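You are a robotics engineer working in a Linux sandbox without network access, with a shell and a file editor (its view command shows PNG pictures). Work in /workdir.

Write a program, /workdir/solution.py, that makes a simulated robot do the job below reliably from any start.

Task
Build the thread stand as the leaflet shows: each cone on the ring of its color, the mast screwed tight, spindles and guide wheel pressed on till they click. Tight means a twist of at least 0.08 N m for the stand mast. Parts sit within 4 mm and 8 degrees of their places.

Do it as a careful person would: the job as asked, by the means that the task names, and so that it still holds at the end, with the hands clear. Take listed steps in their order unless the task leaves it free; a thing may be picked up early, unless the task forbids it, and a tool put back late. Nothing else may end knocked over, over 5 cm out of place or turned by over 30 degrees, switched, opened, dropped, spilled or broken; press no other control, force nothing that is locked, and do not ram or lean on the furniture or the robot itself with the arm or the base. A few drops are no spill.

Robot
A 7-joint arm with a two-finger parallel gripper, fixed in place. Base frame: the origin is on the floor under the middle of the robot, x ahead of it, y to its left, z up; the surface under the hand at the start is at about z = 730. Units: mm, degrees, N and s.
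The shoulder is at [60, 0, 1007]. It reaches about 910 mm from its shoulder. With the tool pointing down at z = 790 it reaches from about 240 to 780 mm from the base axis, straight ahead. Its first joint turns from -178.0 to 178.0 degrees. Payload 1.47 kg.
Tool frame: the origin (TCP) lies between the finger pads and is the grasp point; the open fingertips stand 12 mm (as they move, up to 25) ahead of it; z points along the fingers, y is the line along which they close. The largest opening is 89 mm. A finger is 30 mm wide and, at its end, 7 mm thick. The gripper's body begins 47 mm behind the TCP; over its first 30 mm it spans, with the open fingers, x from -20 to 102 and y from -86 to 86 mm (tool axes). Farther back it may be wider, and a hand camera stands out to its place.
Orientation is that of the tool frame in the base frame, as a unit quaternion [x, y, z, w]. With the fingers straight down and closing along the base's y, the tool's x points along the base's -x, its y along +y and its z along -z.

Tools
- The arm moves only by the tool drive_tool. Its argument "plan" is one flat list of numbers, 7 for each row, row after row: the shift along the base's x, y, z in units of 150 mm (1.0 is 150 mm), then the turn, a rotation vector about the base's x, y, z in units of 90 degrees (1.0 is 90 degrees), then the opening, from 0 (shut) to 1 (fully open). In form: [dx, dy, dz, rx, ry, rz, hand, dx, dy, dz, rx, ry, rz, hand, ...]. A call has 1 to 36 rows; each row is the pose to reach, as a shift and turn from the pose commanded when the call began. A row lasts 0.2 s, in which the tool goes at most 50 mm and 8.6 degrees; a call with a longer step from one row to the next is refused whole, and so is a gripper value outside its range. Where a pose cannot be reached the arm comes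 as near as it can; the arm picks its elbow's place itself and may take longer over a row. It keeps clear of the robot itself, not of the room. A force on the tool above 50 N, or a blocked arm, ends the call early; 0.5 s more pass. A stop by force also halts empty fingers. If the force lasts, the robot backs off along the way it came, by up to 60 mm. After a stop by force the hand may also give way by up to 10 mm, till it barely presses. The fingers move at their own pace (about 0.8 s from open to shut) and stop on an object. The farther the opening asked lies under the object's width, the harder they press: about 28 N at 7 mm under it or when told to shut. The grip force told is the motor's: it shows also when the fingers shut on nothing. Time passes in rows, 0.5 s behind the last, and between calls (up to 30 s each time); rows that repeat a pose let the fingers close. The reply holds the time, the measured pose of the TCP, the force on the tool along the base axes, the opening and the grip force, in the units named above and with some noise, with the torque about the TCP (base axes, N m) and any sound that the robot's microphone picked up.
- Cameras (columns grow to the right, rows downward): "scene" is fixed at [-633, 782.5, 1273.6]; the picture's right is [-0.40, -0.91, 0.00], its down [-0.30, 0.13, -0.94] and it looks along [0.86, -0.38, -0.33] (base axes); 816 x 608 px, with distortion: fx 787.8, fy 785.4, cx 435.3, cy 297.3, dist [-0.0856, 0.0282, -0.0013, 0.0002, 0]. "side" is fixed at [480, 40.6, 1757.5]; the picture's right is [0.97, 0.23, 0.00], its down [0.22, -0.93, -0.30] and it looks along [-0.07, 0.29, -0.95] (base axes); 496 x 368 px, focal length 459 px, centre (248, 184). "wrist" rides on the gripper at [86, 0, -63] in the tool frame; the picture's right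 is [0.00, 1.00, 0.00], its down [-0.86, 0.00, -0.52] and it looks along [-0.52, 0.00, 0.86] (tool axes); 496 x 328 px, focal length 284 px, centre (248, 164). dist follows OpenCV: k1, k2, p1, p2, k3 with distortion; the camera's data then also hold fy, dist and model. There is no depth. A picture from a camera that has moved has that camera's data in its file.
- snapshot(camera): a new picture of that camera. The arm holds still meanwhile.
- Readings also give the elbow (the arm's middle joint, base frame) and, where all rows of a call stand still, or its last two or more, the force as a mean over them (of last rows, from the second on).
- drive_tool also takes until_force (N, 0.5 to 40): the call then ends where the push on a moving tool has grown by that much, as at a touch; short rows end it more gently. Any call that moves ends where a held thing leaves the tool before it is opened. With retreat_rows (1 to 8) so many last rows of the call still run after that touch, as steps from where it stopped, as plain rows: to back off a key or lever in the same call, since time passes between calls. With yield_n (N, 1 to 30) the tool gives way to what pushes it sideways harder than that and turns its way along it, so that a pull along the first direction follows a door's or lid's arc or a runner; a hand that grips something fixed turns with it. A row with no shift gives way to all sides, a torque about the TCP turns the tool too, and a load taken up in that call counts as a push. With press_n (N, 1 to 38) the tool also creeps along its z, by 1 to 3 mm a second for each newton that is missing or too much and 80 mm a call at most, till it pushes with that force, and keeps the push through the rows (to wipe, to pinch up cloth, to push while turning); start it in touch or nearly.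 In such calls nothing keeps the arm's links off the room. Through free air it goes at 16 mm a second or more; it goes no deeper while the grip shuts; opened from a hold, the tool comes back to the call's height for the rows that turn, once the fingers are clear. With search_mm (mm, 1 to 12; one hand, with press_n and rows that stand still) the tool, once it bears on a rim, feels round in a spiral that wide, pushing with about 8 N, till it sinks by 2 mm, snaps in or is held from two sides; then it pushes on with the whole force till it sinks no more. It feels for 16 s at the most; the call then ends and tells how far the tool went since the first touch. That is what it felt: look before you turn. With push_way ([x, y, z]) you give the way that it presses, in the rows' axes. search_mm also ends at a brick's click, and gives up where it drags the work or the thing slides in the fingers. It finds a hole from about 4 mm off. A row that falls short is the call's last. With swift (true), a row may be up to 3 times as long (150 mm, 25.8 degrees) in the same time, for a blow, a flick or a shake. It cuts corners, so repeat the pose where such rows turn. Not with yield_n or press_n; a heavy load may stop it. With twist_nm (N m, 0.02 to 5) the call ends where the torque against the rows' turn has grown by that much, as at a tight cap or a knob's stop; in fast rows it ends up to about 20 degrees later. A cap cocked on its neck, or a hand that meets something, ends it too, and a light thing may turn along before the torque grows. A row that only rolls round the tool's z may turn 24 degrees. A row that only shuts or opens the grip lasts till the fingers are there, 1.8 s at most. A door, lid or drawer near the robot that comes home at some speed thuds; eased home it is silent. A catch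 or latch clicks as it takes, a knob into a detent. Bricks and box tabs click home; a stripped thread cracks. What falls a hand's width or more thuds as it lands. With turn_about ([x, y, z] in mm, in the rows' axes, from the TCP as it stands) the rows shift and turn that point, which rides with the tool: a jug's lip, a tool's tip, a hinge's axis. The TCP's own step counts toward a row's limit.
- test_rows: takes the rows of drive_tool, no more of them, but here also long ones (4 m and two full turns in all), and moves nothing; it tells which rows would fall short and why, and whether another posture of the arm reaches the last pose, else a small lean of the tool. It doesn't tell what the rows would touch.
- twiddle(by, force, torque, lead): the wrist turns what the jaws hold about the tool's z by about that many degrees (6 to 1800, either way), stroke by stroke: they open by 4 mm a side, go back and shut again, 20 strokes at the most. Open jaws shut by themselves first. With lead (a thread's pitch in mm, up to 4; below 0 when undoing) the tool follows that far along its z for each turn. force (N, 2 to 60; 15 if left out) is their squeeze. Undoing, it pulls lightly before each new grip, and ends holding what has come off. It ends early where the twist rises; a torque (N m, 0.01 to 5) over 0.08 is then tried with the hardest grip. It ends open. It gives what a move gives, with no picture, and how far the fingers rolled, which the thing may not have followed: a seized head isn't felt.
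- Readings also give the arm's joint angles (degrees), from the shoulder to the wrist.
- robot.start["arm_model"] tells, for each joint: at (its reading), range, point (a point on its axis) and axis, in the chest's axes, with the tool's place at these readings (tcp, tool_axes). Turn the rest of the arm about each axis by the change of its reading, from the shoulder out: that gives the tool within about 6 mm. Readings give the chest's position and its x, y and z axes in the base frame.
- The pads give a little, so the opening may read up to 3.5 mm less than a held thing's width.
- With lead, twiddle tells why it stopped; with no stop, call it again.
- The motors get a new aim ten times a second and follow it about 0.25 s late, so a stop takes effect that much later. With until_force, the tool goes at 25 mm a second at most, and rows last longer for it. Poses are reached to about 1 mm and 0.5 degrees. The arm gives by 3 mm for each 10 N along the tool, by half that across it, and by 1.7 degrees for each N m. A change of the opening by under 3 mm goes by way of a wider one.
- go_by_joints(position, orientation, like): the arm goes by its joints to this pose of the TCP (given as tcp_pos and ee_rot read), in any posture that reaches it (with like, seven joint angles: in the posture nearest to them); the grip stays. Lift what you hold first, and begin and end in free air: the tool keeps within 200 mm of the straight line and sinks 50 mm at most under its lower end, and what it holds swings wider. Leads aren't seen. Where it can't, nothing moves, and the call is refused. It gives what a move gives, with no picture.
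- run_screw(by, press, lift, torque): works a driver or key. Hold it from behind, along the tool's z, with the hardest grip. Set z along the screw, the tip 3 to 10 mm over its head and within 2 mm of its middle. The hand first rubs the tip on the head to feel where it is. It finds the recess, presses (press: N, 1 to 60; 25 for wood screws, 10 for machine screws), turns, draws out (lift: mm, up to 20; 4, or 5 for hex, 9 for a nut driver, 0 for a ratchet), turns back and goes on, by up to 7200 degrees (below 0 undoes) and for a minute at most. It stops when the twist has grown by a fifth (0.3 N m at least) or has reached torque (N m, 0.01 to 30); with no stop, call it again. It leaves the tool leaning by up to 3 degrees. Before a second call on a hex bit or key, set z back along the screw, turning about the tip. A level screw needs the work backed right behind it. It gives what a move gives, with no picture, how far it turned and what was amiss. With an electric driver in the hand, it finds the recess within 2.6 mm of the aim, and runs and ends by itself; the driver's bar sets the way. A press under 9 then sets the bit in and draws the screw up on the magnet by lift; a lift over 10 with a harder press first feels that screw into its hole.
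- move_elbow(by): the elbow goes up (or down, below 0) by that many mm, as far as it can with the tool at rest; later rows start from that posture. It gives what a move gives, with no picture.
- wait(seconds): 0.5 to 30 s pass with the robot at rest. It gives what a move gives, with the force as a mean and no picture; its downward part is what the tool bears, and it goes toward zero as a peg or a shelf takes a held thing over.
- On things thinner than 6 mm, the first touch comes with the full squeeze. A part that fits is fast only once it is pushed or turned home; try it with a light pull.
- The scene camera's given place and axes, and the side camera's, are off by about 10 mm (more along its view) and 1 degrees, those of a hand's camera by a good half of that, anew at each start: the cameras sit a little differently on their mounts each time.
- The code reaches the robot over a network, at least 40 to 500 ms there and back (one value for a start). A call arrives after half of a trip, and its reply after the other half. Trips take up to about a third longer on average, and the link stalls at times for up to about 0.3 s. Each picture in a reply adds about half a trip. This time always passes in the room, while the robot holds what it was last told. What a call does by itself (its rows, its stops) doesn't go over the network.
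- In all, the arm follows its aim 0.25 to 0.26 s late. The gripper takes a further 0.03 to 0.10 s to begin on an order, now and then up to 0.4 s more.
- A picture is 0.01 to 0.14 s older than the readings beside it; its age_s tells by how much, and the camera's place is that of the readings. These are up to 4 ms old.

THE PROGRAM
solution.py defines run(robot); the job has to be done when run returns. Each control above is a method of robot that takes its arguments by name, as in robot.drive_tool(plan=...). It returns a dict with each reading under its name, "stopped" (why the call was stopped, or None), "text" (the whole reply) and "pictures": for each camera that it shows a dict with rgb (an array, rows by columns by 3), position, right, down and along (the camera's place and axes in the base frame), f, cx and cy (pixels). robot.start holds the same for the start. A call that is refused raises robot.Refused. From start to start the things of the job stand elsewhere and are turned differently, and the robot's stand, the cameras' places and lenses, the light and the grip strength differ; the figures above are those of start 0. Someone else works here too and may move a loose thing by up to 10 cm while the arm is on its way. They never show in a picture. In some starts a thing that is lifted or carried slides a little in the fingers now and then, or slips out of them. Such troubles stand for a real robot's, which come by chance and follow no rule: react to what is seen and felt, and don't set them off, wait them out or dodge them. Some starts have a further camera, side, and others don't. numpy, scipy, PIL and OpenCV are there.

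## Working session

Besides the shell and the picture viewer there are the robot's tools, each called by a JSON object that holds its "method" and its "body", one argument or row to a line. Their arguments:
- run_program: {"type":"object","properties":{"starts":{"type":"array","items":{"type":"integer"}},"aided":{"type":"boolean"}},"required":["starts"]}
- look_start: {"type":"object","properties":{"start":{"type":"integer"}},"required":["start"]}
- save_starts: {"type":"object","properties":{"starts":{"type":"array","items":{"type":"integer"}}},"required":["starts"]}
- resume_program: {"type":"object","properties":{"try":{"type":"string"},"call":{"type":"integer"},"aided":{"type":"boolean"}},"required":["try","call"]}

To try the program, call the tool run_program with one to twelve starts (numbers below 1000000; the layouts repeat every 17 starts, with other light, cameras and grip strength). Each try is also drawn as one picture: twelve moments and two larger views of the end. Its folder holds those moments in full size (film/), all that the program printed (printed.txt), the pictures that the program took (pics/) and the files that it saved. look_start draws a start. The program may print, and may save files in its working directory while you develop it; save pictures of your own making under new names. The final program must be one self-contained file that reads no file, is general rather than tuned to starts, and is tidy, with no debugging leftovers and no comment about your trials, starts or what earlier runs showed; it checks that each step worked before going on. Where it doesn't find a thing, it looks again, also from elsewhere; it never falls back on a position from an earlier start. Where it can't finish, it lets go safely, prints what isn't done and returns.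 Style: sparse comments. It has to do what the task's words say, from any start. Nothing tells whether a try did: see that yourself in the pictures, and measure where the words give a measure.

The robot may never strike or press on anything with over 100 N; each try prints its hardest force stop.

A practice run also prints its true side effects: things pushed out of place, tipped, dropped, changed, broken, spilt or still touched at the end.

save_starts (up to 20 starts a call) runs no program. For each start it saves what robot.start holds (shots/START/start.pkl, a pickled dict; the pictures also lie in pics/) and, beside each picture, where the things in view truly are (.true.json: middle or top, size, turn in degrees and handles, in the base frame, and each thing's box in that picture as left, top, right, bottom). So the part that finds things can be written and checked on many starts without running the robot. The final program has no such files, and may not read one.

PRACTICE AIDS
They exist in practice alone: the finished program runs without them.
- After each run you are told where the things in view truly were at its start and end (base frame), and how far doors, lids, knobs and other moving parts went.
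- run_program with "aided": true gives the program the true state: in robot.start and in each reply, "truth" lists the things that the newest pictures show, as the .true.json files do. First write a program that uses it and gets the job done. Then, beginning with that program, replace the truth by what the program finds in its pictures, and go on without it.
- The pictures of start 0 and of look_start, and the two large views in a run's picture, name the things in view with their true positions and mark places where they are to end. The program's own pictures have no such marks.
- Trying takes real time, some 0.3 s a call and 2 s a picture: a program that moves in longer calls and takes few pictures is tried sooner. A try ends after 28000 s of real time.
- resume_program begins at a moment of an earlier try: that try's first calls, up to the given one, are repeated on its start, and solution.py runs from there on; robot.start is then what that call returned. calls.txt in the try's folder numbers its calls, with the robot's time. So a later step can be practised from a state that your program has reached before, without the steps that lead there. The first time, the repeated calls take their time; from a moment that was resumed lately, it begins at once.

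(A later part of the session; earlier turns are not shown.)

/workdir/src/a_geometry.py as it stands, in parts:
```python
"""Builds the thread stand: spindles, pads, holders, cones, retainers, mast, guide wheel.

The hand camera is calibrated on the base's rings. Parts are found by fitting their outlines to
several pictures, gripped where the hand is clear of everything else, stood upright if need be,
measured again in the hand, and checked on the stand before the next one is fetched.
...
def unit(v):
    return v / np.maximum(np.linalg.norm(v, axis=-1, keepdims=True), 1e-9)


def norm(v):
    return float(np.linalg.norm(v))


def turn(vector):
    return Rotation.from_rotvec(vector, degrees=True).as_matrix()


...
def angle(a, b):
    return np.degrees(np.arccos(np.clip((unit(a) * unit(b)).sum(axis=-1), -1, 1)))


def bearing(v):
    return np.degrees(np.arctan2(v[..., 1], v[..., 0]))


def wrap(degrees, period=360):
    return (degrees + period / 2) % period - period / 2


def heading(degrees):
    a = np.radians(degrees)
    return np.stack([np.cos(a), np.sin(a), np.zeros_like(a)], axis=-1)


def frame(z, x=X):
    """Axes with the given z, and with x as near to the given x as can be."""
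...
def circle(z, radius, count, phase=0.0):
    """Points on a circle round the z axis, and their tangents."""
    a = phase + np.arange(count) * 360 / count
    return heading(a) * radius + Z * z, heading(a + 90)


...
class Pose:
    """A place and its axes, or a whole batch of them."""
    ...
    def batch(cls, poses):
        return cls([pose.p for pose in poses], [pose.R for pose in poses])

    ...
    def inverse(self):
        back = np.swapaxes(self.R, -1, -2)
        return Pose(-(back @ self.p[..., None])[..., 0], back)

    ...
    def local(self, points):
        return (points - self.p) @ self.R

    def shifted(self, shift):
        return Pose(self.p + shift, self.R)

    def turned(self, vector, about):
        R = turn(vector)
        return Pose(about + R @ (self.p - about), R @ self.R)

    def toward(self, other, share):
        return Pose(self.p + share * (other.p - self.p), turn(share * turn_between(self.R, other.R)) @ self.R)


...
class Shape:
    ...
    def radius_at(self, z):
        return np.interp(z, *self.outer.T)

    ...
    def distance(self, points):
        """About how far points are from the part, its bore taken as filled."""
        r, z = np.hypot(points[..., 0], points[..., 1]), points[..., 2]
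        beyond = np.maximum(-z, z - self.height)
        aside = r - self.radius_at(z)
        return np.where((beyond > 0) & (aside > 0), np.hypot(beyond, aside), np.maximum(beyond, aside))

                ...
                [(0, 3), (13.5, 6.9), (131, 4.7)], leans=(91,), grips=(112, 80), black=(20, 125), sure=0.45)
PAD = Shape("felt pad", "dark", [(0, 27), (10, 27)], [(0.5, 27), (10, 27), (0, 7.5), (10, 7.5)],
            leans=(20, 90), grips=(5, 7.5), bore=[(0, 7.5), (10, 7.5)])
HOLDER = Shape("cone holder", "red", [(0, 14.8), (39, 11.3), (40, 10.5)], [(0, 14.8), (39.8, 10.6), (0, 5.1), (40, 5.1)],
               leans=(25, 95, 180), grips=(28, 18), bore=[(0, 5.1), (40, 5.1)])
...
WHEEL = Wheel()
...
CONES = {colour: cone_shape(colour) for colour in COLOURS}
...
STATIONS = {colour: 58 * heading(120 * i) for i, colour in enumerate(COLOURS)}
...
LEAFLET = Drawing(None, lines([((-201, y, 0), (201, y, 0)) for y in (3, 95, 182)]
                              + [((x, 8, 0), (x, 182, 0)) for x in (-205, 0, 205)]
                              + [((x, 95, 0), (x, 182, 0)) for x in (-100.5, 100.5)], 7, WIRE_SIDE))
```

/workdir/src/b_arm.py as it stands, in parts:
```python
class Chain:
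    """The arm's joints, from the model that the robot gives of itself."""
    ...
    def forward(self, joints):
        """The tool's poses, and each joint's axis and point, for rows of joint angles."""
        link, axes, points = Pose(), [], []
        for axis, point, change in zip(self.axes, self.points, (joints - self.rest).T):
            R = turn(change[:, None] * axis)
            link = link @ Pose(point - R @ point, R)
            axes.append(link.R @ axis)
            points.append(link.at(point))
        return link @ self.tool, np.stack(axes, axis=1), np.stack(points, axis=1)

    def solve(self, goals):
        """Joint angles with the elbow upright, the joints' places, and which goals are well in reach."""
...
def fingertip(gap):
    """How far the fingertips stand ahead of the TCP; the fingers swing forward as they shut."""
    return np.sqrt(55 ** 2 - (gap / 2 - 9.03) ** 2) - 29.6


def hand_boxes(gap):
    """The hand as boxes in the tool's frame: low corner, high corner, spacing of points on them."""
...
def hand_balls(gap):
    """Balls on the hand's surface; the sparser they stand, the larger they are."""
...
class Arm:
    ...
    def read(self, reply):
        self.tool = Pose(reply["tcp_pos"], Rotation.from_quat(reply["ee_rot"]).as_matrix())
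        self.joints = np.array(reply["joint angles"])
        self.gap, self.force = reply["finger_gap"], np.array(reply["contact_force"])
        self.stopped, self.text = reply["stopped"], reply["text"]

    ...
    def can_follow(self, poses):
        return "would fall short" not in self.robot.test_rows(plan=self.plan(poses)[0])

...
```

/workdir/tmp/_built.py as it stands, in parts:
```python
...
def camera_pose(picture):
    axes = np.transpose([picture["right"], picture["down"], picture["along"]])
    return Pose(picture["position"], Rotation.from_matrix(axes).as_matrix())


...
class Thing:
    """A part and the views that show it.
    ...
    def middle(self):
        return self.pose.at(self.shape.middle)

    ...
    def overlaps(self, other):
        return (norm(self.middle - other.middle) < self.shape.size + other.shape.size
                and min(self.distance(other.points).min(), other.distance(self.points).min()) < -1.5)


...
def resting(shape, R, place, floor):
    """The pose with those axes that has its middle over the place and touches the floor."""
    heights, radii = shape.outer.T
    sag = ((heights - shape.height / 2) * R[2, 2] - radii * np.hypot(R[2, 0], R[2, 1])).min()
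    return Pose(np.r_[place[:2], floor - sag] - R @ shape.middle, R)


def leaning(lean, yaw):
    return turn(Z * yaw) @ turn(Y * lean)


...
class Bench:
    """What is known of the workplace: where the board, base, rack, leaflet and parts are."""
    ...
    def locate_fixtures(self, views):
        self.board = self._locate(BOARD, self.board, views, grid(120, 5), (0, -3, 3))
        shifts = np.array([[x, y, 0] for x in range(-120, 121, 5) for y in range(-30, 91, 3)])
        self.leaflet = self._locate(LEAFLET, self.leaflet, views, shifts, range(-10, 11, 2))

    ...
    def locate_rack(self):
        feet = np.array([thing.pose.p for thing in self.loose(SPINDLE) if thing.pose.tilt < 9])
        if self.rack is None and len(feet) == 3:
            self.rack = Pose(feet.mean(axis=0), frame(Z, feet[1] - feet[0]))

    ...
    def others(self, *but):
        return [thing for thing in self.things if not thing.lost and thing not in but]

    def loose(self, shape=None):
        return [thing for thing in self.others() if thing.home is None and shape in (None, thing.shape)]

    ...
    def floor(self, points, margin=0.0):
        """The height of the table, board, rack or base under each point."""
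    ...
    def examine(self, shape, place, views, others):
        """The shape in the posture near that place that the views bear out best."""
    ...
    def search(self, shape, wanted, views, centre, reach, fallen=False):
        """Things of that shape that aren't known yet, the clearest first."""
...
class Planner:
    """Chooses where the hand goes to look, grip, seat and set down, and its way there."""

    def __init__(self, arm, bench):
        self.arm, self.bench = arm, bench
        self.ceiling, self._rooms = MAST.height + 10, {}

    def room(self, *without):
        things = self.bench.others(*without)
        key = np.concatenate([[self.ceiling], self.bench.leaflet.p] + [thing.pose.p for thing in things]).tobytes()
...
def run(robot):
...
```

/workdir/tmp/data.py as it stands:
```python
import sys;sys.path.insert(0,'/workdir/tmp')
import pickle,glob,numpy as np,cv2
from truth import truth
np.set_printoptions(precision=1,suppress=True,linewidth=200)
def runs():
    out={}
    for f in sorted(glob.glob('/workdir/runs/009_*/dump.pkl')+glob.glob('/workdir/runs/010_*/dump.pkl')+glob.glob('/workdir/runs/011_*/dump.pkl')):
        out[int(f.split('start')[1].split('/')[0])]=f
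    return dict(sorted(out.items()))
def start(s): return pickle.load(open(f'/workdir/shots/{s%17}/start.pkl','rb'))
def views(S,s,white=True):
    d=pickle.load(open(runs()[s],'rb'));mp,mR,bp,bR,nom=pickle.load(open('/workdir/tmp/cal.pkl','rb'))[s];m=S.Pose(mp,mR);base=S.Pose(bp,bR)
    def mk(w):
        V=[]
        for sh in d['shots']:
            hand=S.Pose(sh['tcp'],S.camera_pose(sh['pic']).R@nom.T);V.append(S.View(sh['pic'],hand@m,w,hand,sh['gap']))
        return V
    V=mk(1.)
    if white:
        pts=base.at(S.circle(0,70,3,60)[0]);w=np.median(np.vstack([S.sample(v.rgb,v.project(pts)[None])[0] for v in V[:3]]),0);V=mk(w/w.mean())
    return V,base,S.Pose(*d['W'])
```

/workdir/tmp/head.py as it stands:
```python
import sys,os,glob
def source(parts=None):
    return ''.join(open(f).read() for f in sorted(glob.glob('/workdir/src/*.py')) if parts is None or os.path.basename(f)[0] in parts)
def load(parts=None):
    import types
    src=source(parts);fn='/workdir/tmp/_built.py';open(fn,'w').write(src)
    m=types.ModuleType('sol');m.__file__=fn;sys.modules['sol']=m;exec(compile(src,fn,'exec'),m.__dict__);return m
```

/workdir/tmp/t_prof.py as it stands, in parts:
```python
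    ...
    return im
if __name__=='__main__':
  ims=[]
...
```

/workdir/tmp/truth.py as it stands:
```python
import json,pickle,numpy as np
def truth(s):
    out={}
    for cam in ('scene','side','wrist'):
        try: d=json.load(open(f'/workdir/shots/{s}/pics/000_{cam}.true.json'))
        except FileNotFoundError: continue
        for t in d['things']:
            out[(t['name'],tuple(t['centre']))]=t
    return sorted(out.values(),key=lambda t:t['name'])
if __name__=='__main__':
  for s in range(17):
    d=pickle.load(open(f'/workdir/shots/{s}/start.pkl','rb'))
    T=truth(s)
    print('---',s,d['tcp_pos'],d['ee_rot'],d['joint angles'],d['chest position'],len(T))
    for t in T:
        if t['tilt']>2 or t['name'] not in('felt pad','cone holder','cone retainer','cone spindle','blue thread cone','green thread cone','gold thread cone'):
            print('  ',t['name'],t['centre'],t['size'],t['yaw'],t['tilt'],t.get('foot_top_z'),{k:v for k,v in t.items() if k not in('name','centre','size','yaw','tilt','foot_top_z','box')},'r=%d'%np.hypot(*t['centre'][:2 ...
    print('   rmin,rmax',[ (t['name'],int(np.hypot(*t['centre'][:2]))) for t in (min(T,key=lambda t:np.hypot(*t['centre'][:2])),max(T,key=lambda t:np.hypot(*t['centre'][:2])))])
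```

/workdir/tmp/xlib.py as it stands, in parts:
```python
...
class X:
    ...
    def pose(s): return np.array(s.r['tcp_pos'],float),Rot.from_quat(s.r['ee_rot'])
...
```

```bash
cd /workdir && cat > tmp/mklay.py <<'E'
import sys;sys.path.insert(0,'/workdir/tmp')
from data import *
import head
S=head.load();out={}
NAME={'cone spindle':S.SPINDLE,'felt pad':S.PAD,'cone holder':S.HOLDER,'cone retainer':S.RETAINER,'stand mast':S.MAST,**{c+' thread cone':S.CONES[c] for c in S.COLOURS}}
for s in range(17):
    T=truth(s);m=[t for t in T if t['name']=='stand mast'][0];R=S.turn(S.Z*m['yaw']);W=S.Pose(np.r_[m['centre'][:2],741]-R@[150,70,0],R)
    B=S.Bench(W@S.Pose([0,0,20],S.turn(S.Z*90)));V=None;L=[]
    if s in runs(): V,b,_=views(S,s);B.locate_fixtures(V)
    for t in T:
        sh=NAME[t['name']];p=np.array(t['centre'])
        if t['tilt']==0: pose=S.Pose(np.r_[p[:2],744 if sh is S.SPINDLE else 741 if t['foot_top_z'][0]>735 else 730])
        else:
            if V: yaw=S.bearing(B.examine(sh,p,V,[]).pose.axis)
            else:
                l=B.board.local(p);e=np.abs(l[:2])-S.BOARD_HALF;k=e.argmax();yaw=S.bearing(B.board.R[:,k]*np.sign(l[k]))
            Rr=S.leaning(t['tilt'],yaw);pose=S.Pose(p-Rr@sh.middle,Rr)
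            if t['tilt']>80: pose=S.resting(sh,Rr,p,730)
        L.append((sh.name,pose.p,pose.R))
    w=B.search(S.WHEEL,1,V,W.at([320,0,0]),200)[0].pose if V else W@S.Pose([300,40,0])
    L.append((S.WHEEL.name,w.p,w.R));out[s]=dict(things=L,base=(B.base.p,B.base.R),leaflet=(B.leaflet.p,B.leaflet.R))
pickle.dump(out,open('tmp/layouts.pkl','wb'))
E
python3 tmp/mklay.py
cat > tmp/mock.py <<'E'
import sys;sys.path.insert(0,'/workdir/tmp')
from data import *
import head,time
S=head.load();Z=S.Z;Pose=S.Pose
SH={s.name:s for s in S.SEARCH_ORDER}
COL={'spindle':(50,50,55),'felt pad':(75,75,82),'cone holder':(200,60,45),'retainer':(190,190,188),'mast':(170,170,170),'guide wheel':(150,150,150),'blue cone':(50,85,180),'gold cone':(220,165,40),'green cone':(55,135,65)}
def mesh(sh):
    o=[tuple(x) for x in sh.outer];b=sh.bore.clip(0,None) if sh.bore[0,1]>0 else np.array([(0,0),(sh.height,0)])
    prof=[tuple(b[0])]+o+[tuple(b[1]),tuple(b[0])];Q=[];C=[];h=S.heading(np.arange(33)*360/32)
    for (z0,r0),(z1,r1) in zip(prof,prof[1:]):
        if r0==0 and r1==0: continue
        n=int(abs(z1-z0)/9)+1
        for k in range(n):
            za,ra,zb,rb=z0+(z1-z0)*k/n,r0+(r1-r0)*k/n,z0+(z1-z0)*(k+1)/n,r0+(r1-r0)*(k+1)/n
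            c=np.array(COL[sh.name],float);zm=(za+zb)/2
            if 'cone' in sh.name and sh is not S.HOLDER and (zm<5 or zm>76.65 or z1<z0): c[:]=215
            if sh is S.MAST and 150<=zm<=177.6: c[:]=40
            if z1<z0: c*=.35
            Q.append(np.stack([h[:-1]*ra+Z*za,h[1:]*ra+Z*za,h[1:]*rb+Z*zb,h[:-1]*rb+Z*zb],1));C+= [c]*32
    return np.vstack(Q),np.array(C)
MESH={n:mesh(s) for n,s in SH.items()}
class Refused(Exception): pass
class Mock:
    Refused=Refused
    def __init__(s,lay,seed=0,slips=(),moves=(),slides=(),verbose=False):
        s.rng=np.random.default_rng(seed);s.start=start(lay);L=pickle.load(open('/workdir/tmp/layouts.pkl','rb'))[lay]
        s.B=S.Bench(Pose(*L['base']));s.B.leaflet=Pose(*L['leaflet']);s.B.things=[S.Thing(SH[n],Pose(p,R)) for n,p,R in L['things']];s.B.locate_rack()
        s.chain=S.Chain(s.start);s.cmd=s.tool=Pose(s.start['tcp_pos'],s.chain.tool.R);s.q=np.array(s.start['joint angles'])
        s.stated=s.tool.inverse()@S.camera_pose(s.start['pictures']['wrist']);s.mount=s.stated@Pose(s.rng.normal(0,2.5,3),S.turn(s.rng.normal(0,.4,3)))
        s.gap=89.;s.held=None;s.clock=0;s.calls=0;s.pics=0;s.slips,s.moves,s.slides=set(slips),set(moves),set(slides);s.picks=0;s.log=[];s.turned=0;s.verbose=verbose;s.rows_held=0;s.order=[]
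    def say(s,*a):
        m=' '.join(map(str,a))
        if not s.log or s.log[-1]!=m: s.log.append(m);print('   [mock %ds]'%s.clock,m,flush=True)
    def reply(s,stopped=None,text=''):
        s.calls+=1;q=s.chain.solve(Pose.batch([s.tool]))[0][0];q[6]=s.q[6]+S.wrap(q[6]-s.q[6]);s.q=q
        return {'tcp_pos':s.tool.p.round(1).tolist(),'ee_rot':S.Rotation.from_matrix(s.tool.R).as_quat().round(4).tolist(),'joint angles':q.tolist(),'finger_gap':s.gap,'contact_force':[0,0,0],'stopped':stopped,'text':text,'clock':s.clock}
    def rows(s,plan):
        r=np.array(plan).reshape(-1,7);assert 1<=len(r)<=36,len(r);return r,[Pose(s.cmd.p+x[:3]*150,S.turn(x[3:6]*90)@s.cmd.R) for x in r]
    def test_rows(s,plan):
        P=Pose.batch(s.rows(plan)[1]);q=s.chain.solve(P)[0];e=np.linalg.norm(s.chain.forward(q)[0].p-P.p,axis=1)
        return {'would fall short':1} if e.max()>3 else {}
    def post(s,th,pose):
        for seat in S.SEATS:
            if seat.shape.name.split()[-1]==th.shape.name.split()[-1]:
                h=s.B.base.at(seat.home.p);d=S.norm((pose.p-h)[:2])
                if d<(8 if th.shape in(S.SPINDLE,) else 14) and pose.tilt<12: return seat,h,d
        return None,None,None
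    def blocked(s,tool,force):
        if s.held is None: return (tool.at(S.hand_balls(round(s.gap))[:200,:3])[:,2]-s.B.floor(tool.at(S.hand_balls(round(s.gap))[:200,:3]))).min()<-1.5
        th=s.held;pose=tool@th.held;seat,h,d=s.post(th,pose)
        if seat:
            up=pose.p[2]-h[2];cur=(s.tool@th.held).p[2]-h[2]
            if cur>=seat.entry-.01 and up<seat.entry and (d>(11 if 'cone'==th.shape.name[-4:] else 3.5 if th.shape is S.PAD else 1.6) or pose.tilt>5): return True
            return up<(5.3 if th.shape is S.MAST and not th.fastened else 0)
        if th.shape is S.SPINDLE and s.B.rack is not None and (abs(s.B.rack.local(pose.p)[:2])<S.RACK_HALF).all(): return pose.p[2]<742
        P=pose.at(th.shape.balls[:,:3]);return (P[:,2]-2-s.B.floor(P)).min()<-.3 and tool.p[2]<s.tool.p[2]
    def hits(s):
        hb=S.hand_balls(round(s.gap));P=s.tool.at(hb[:,:3])
        if (P[:,2]-s.B.floor(P)).min()<-2: s.say('HIT floor')
        c=s.B.leaflet.local(P)
        if ((abs(c[:,0])<210)&(c[:,1]>0)&(c[:,1]<297)&(c[:,2]<0)).any(): s.say('HIT leaflet')
        for th in s.B.things:
            if th is s.held or S.norm(th.middle-s.tool.p)>420: continue
            if th.distance(P).min()<-1 and s.gap>1 or th.distance(P).min()<-1: s.say('HIT hand',th.shape.name)
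            if s.held is not None and s.held.overlaps(th) and S.norm((s.held.pose.p-th.pose.p)[:2])>14: s.say('HIT',s.held.shape.name,th.shape.name)
    def step(s,tool):
        s.tool=tool
        if s.held is not None: s.held.pose=tool@s.held.held
    def scatter(s,th,reach,topple):
        for k in range(200):
            p=th.middle+np.r_[s.rng.uniform(-1,1,2)*(reach+k/2),0];lean=th.pose.tilt if th.pose.tilt>80 else 0
            if topple: lean=s.rng.choice([l for l in th.shape.leans if l>80 and (l<100 or th.shape is S.RETAINER) and th.shape is not S.PAD] or [0])
            t=S.Thing(th.shape,S.resting(th.shape,S.leaning(lean,s.rng.uniform(0,360)),p,s.B.floor(p)));f=s.B.floor(t.points,3);l=s.B.board.local(t.points)
            if f.min()==f.max()<745 and -215<l[:,1].min() and l[:,1].max()<165 and abs(l[:,0]).max()<420 and np.hypot(*p[:2])<800 and all(o.distance(t.points).min()>4 for o in s.B.others(th)): th.pose=t.pose;return
    def drive_tool(s,plan,until_force=None,press_n=None,push_way=None):
        r,P=s.rows(plan);d=np.diff(np.vstack([np.zeros(6),r[:,:6]]),axis=0)
        if np.linalg.norm(d[:,:3],axis=1).max()*150>50 or np.linalg.norm(d[:,3:],axis=1).max()*90>8.6: raise Refused('step')
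        s.clock+=.2*len(r)+.8;want=r[-1,6]*89.1;text='';moving=np.abs(r[:,:6]).max()>0
        if press_n:
            for _ in range(int(press_n*1.8*(.2*len(r)+.5)*4)):
                t=s.tool.shifted(-Z*.25)
                if s.blocked(t,press_n):
                    if s.held is not None and s.held.shape in(S.SPINDLE,S.WHEEL) and not s.held.fastened:
                        seat,h,_=s.post(s.held,s.held.pose)
                        if seat and s.held.pose.p[2]-h[2]<1 and press_n>6: s.held.fastened=True;text='heard: snap'
                    break
                s.step(t)
            s.cmd=s.tool.shifted(-Z*press_n*.25);s.hits();return s.reply(None,text)
        if s.held is None and not (want<1 and not moving): s.gap=want
        elif s.held is None:
            for th in s.B.things:
                ax=s.tool.local(th.pose.at(np.outer(np.linspace(0,th.shape.height,300),Z)));tip=S.fingertip(th.shape.radius*1.6)
                m=(abs(ax[:,0])<15)&(ax[:,2]<tip)&(ax[:,2]>tip-42)&(abs(ax[:,1])<s.gap/2)
                if m.any() and th.home is None:
                    w=2*th.shape.radius_at(np.linspace(0,th.shape.height,300)[m]).max();s.held=th;th.held=s.tool.inverse()@th.pose;th.held.p[1]-=ax[m,1].mean();s.picks+=1;s.rows_held=0;th.fastened=False;break
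            s.gap=w if s.held else 0.
            if s.verbose and s.held: s.say('grip',s.held.shape.name,'tilt %d lean %d'%(S.angle(s.tool.axis,-Z),S.angle(s.held.held.axis,-Z)))
        elif want>s.gap: s.let_go();s.gap=want
        if s.held is None and moving and s.picks in s.moves and want>20:
            th=min(s.B.loose(),key=lambda t:S.norm(t.middle-P[-1].p))
            if S.norm(th.middle-P[-1].p)<170 and P[-1].p[2]<P[0].p[2]+100 and th.shape not in(S.SPINDLE,S.MAST): s.moves.discard(s.picks);s.scatter(th,70,False);s.say('moved',th.shape.name)
        err=Pose(s.rng.normal(0,.6,3),S.turn(s.rng.normal(0,.12,3))) if moving else s.cmd.inverse()@s.tool
        for goal in P if moving else []:
            g=goal@err;a=s.tool;n=int(S.norm(g.p-a.p)/(.5 if until_force else 15))+1
            for k in range(n):
                t=a.toward(g,(k+1)/n)
                if t.p[2]<s.tool.p[2] and s.blocked(t,0):
                    s.cmd=s.tool
                    if not until_force: s.say('RAM')
                    return s.reply('stopped: the force on the tool changed')
                s.step(t)
                if not until_force or k==n-1: s.hits()
            if s.held is not None:
                s.rows_held+=1
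                if s.picks in s.slides and s.rows_held==10:
                    s.slides.discard(s.picks);s.held.held=s.held.held.turned(S.Y*s.rng.normal(0,6),Z*15.).shifted(s.tool.R.T@Z*-s.rng.uniform(1,4)+S.X*s.rng.normal(0,1.5));s.say('slid',s.held.shape.name)
                if s.picks in s.slips and s.rows_held==12:
                    s.slips.discard(s.picks);th=s.held;s.held=None;s.gap=0;s.scatter(th,50,True);s.say('slipped',th.shape.name,th.pose.tilt);s.cmd=s.tool;return s.reply('stopped: the held thing left the tool')
        s.cmd=P[-1];out=s.reply()
        if abs(s.q[6])>176: s.say('J7',s.q[6])
        return out
    def let_go(s):
        th,s.held=s.held,None;seat,h,d=s.post(th,th.pose)
        if seat and th.pose.p[2]-h[2]<seat.entry-2:
            fall=th.pose.p[2]-h[2];R=S.frame(Z,th.pose.R[:,0])
            if th.shape in(S.SPINDLE,S.WHEEL,S.MAST) and not th.fastened: th.pose=Pose(h+Z*fall,R);return
            th.pose=Pose(h,R);th.home=seat.home;s.order.append(th.shape.name)
            if seat.shape is not th.shape and not any(q.shape is th.shape and S.norm(q.home.p-seat.home.p)<1 for q in S.SEATS): s.say('WRONG station')
            if s.verbose: s.say('seated',th.shape.name,'fall %d'%fall)
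        else:
            lean=min([0]+[l for l in th.shape.leans if l>80],key=lambda l:abs(l-th.pose.tilt));p=th.middle
            th.pose=S.resting(th.shape,S.frame(S.leaning(lean,S.bearing(th.pose.axis))[:,2],th.pose.R[:,0]),p,s.B.floor(p));s.say('set down',th.shape.name,lean,'fall %.1f'%(p[2]-th.middle[2]))
    def twiddle(s,by,force,torque,lead):
        s.clock+=55;th=s.held;s.turned+=1;s.step(s.tool.shifted(-Z*2.65));s.cmd=s.tool
        if s.turned<2: return s.reply()
        th.fastened=True;s.let_go();s.gap=37.5;return s.reply('the twist at the wrist rose to the torque asked for')
    def go_by_joints(s,position,orientation,like):
        s.cmd=Pose(position,S.Rotation.from_quat(orientation).as_matrix());s.step(s.cmd);s.q=np.array(like);s.clock+=4;return s.reply()
    def snapshot(s,camera):
        s.pics+=1;pic=dict(s.start['pictures']['wrist']);cam=s.tool@s.mount;st=s.tool@s.stated;K=2
        im=np.full((328*K,496*K,3),(215,214,205),np.uint8);f=pic['f']*K;c=np.array([pic['cx'],pic['cy']])*K-.5
        def px(P): l=cam.local(P);return ((l[...,:2]/np.maximum(l[...,2:],5)*f+c)*16).clip(-1e6,1e6).astype(np.int32),l[...,2]
        def poly(P,col):
            l=cam.local(P);o=[]
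            for a,b,la,lb in zip(P,np.roll(P,-1,0),l[:,2],np.roll(l[:,2],-1)):
                if la>20:o.append(a)
                if (la>20)!=(lb>20): o.append(a+(b-a)*(20-la)/(lb-la))
            if len(o)>2: cv2.fillPoly(im,[px(np.array(o))[0]],tuple(map(int,col)),cv2.LINE_8,4)
        B=s.B
        poly(B.board.at(S.BOARD_CORNERS-Z*11),(160,130,90));poly(B.board.at(S.BOARD_CORNERS),(205,175,130))
        poly(B.leaflet.at(np.array([[-210,0,0],[210,0,0],[210,297,0],[-210,297,0.]])),(190,190,190))
        for p,t in zip(S.LEAFLET.points,S.LEAFLET.tangents):
            q,z=px(B.leaflet.at(np.array([p-t*4,p+t*4])))
            if z.min()>20: cv2.line(im,tuple(map(int,q[0])),tuple(map(int,q[1])),(110,110,110),2,cv2.LINE_8,4)
        poly(B.base.at(S.circle(-20,98,60)[0]),(170,170,165));poly(B.base.at(S.circle(0,98,60)[0]),(220,220,220))
        for k,at in S.STATIONS.items():
            for r,col in ((35.7,COL[k+' cone']),(22.2,(220,220,220)),(4,(40,40,40))): poly(B.base.at(S.circle(0,r,60)[0]+at),col)
        poly(B.rack.at(S.BOARD_CORNERS/[360,150,1]*[62,11.5,0]+Z*13),(150,95,55))
        Q=[];C=[]
        for th in B.things:
            q,col=MESH[th.shape.name];w=th.pose.at(q.reshape(-1,3)).reshape(-1,4,3);n=S.unit(np.cross(w[:,2]-w[:,0],w[:,3]-w[:,1]))
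            m=((cam.p-w[:,0])*n).sum(1)>0
            if th.shape is S.SPINDLE and th.pose.tilt<5: m&=w[:,:,2].mean(1)>B.floor(th.pose.p)
            Q.append(w[m]);C.append(col[m]*(.72+.28*(n[m]@S.unit(np.array([.2,.3,1]))))[:,None])
            if th.shape is S.WHEEL:
                p,t=th.pose.at(S.WHEEL.wires[0]),S.WHEEL.wires[1]@th.pose.R.T;a=S.unit(np.cross(t,cam.p-p))*1.4
                Q.append(np.stack([p-t*2.4-a,p+t*2.4-a,p+t*2.4+a,p-t*2.4+a],1));C.append(np.full((len(p),3),105.))
        Q,C=np.vstack(Q),np.vstack(C);q,z=px(Q);d=np.linalg.norm(Q.mean(1)-cam.p,axis=1);ok=(z.min(1)>15)&(abs(q.mean(1)/16-c).max(1)<700)
        for lo,hi,_ in S.hand_boxes(s.gap)[:8]: pass
        for i in np.argsort(-d):
            if ok[i]: cv2.fillConvexPoly(im,q[i],C[i].tolist(),cv2.LINE_8,4)
        for lo,hi,_ in S.hand_boxes(s.gap)[:8]:
            k=np.array(list(S.itertools.product(*zip(lo,hi))),float);k[:,2]=np.maximum(k[:,2],-65);cv2.fillConvexPoly(im,cv2.convexHull(px(s.tool.at(k))[0]),(35,35,35),cv2.LINE_8,4)
        im=cv2.GaussianBlur(cv2.resize(im,(496,328),interpolation=cv2.INTER_AREA),(0,0),.6)
        pic.update(rgb=(im+s.rng.normal(0,1.5,im.shape)).clip(0,255).astype(np.uint8),position=st.p.round(1).tolist(),right=st.R[:,0].tolist(),down=st.R[:,1].tolist(),along=st.R[:,2].tolist())
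        cv2.imwrite('/tmp/mockpics/%03d.jpg'%s.pics,pic['rgb'][...,::-1]) if s.verbose else None
        return {'pictures':{'wrist':pic}}
if __name__=='__main__':
    import os,argparse;os.makedirs('/tmp/mockpics',exist_ok=True);cv2.setNumThreads(1)
    a=argparse.ArgumentParser();a.add_argument('lays',type=int,nargs='+');a.add_argument('-v',action='store_true');a.add_argument('--seed',type=int,default=0)
    for k in('slips','moves','slides'): a.add_argument('--'+k,type=int,nargs='*',default=[])
    a=a.parse_args()
    for lay in a.lays:
        t=time.time();print('--- layout',lay,flush=True);m=Mock(lay,lay+100*a.seed,a.slips,a.moves,a.slides,a.v);S.run(m)
        print('=== layout',lay,'seated',len(m.order),'in order',m.order==[x.shape.name for x in S.SEATS][:len(m.order)],'sim %ds calls %d pics %d real %ds'%(m.clock,m.calls,m.pics,time.time()-t),flush=True)
E
export OMP_NUM_THREADS=1 OPENBLAS_NUM_THREADS=1; timeout 500 python3 tmp/mock.py 1 -v 2>&1 | tail -70
```

```text
--- layout 1
   [mock 59s] J7 266.977336372522
   [mock 69s] HIT hand spindle
Trying again: the fingers didn't close on the spindle as they should.
Trying again: the fingers didn't close on the spindle as they should.
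Trying again: the fingers didn't close on the spindle as they should.
Trying again: the fingers didn't close on the spindle as they should.
Trying again: the fingers didn't close on the spindle as they should.
Trying again: the fingers didn't close on the spindle as they should.
Trying again: the fingers didn't close on the spindle as they should.
Trying again: the fingers didn't close on the spindle as they should.
Trying again: the fingers didn't close on the spindle as they should.
Trying again: the fingers didn't close on the spindle as they should.
Trying again: the fingers didn't close on the spindle as they should.
Trying again: the fingers didn't close on the spindle as they should.
Not finished: a step kept failing. Still to be fitted: spindle, spindle, spindle, felt pad, felt pad, felt pad, cone holder, cone holder, cone holder, blue cone, green cone, gold cone, retainer, retainer, retainer, mast, guide wheel.
=== layout 1 seated 0 in order True sim 299s calls 118 pics 49 real 111s
```

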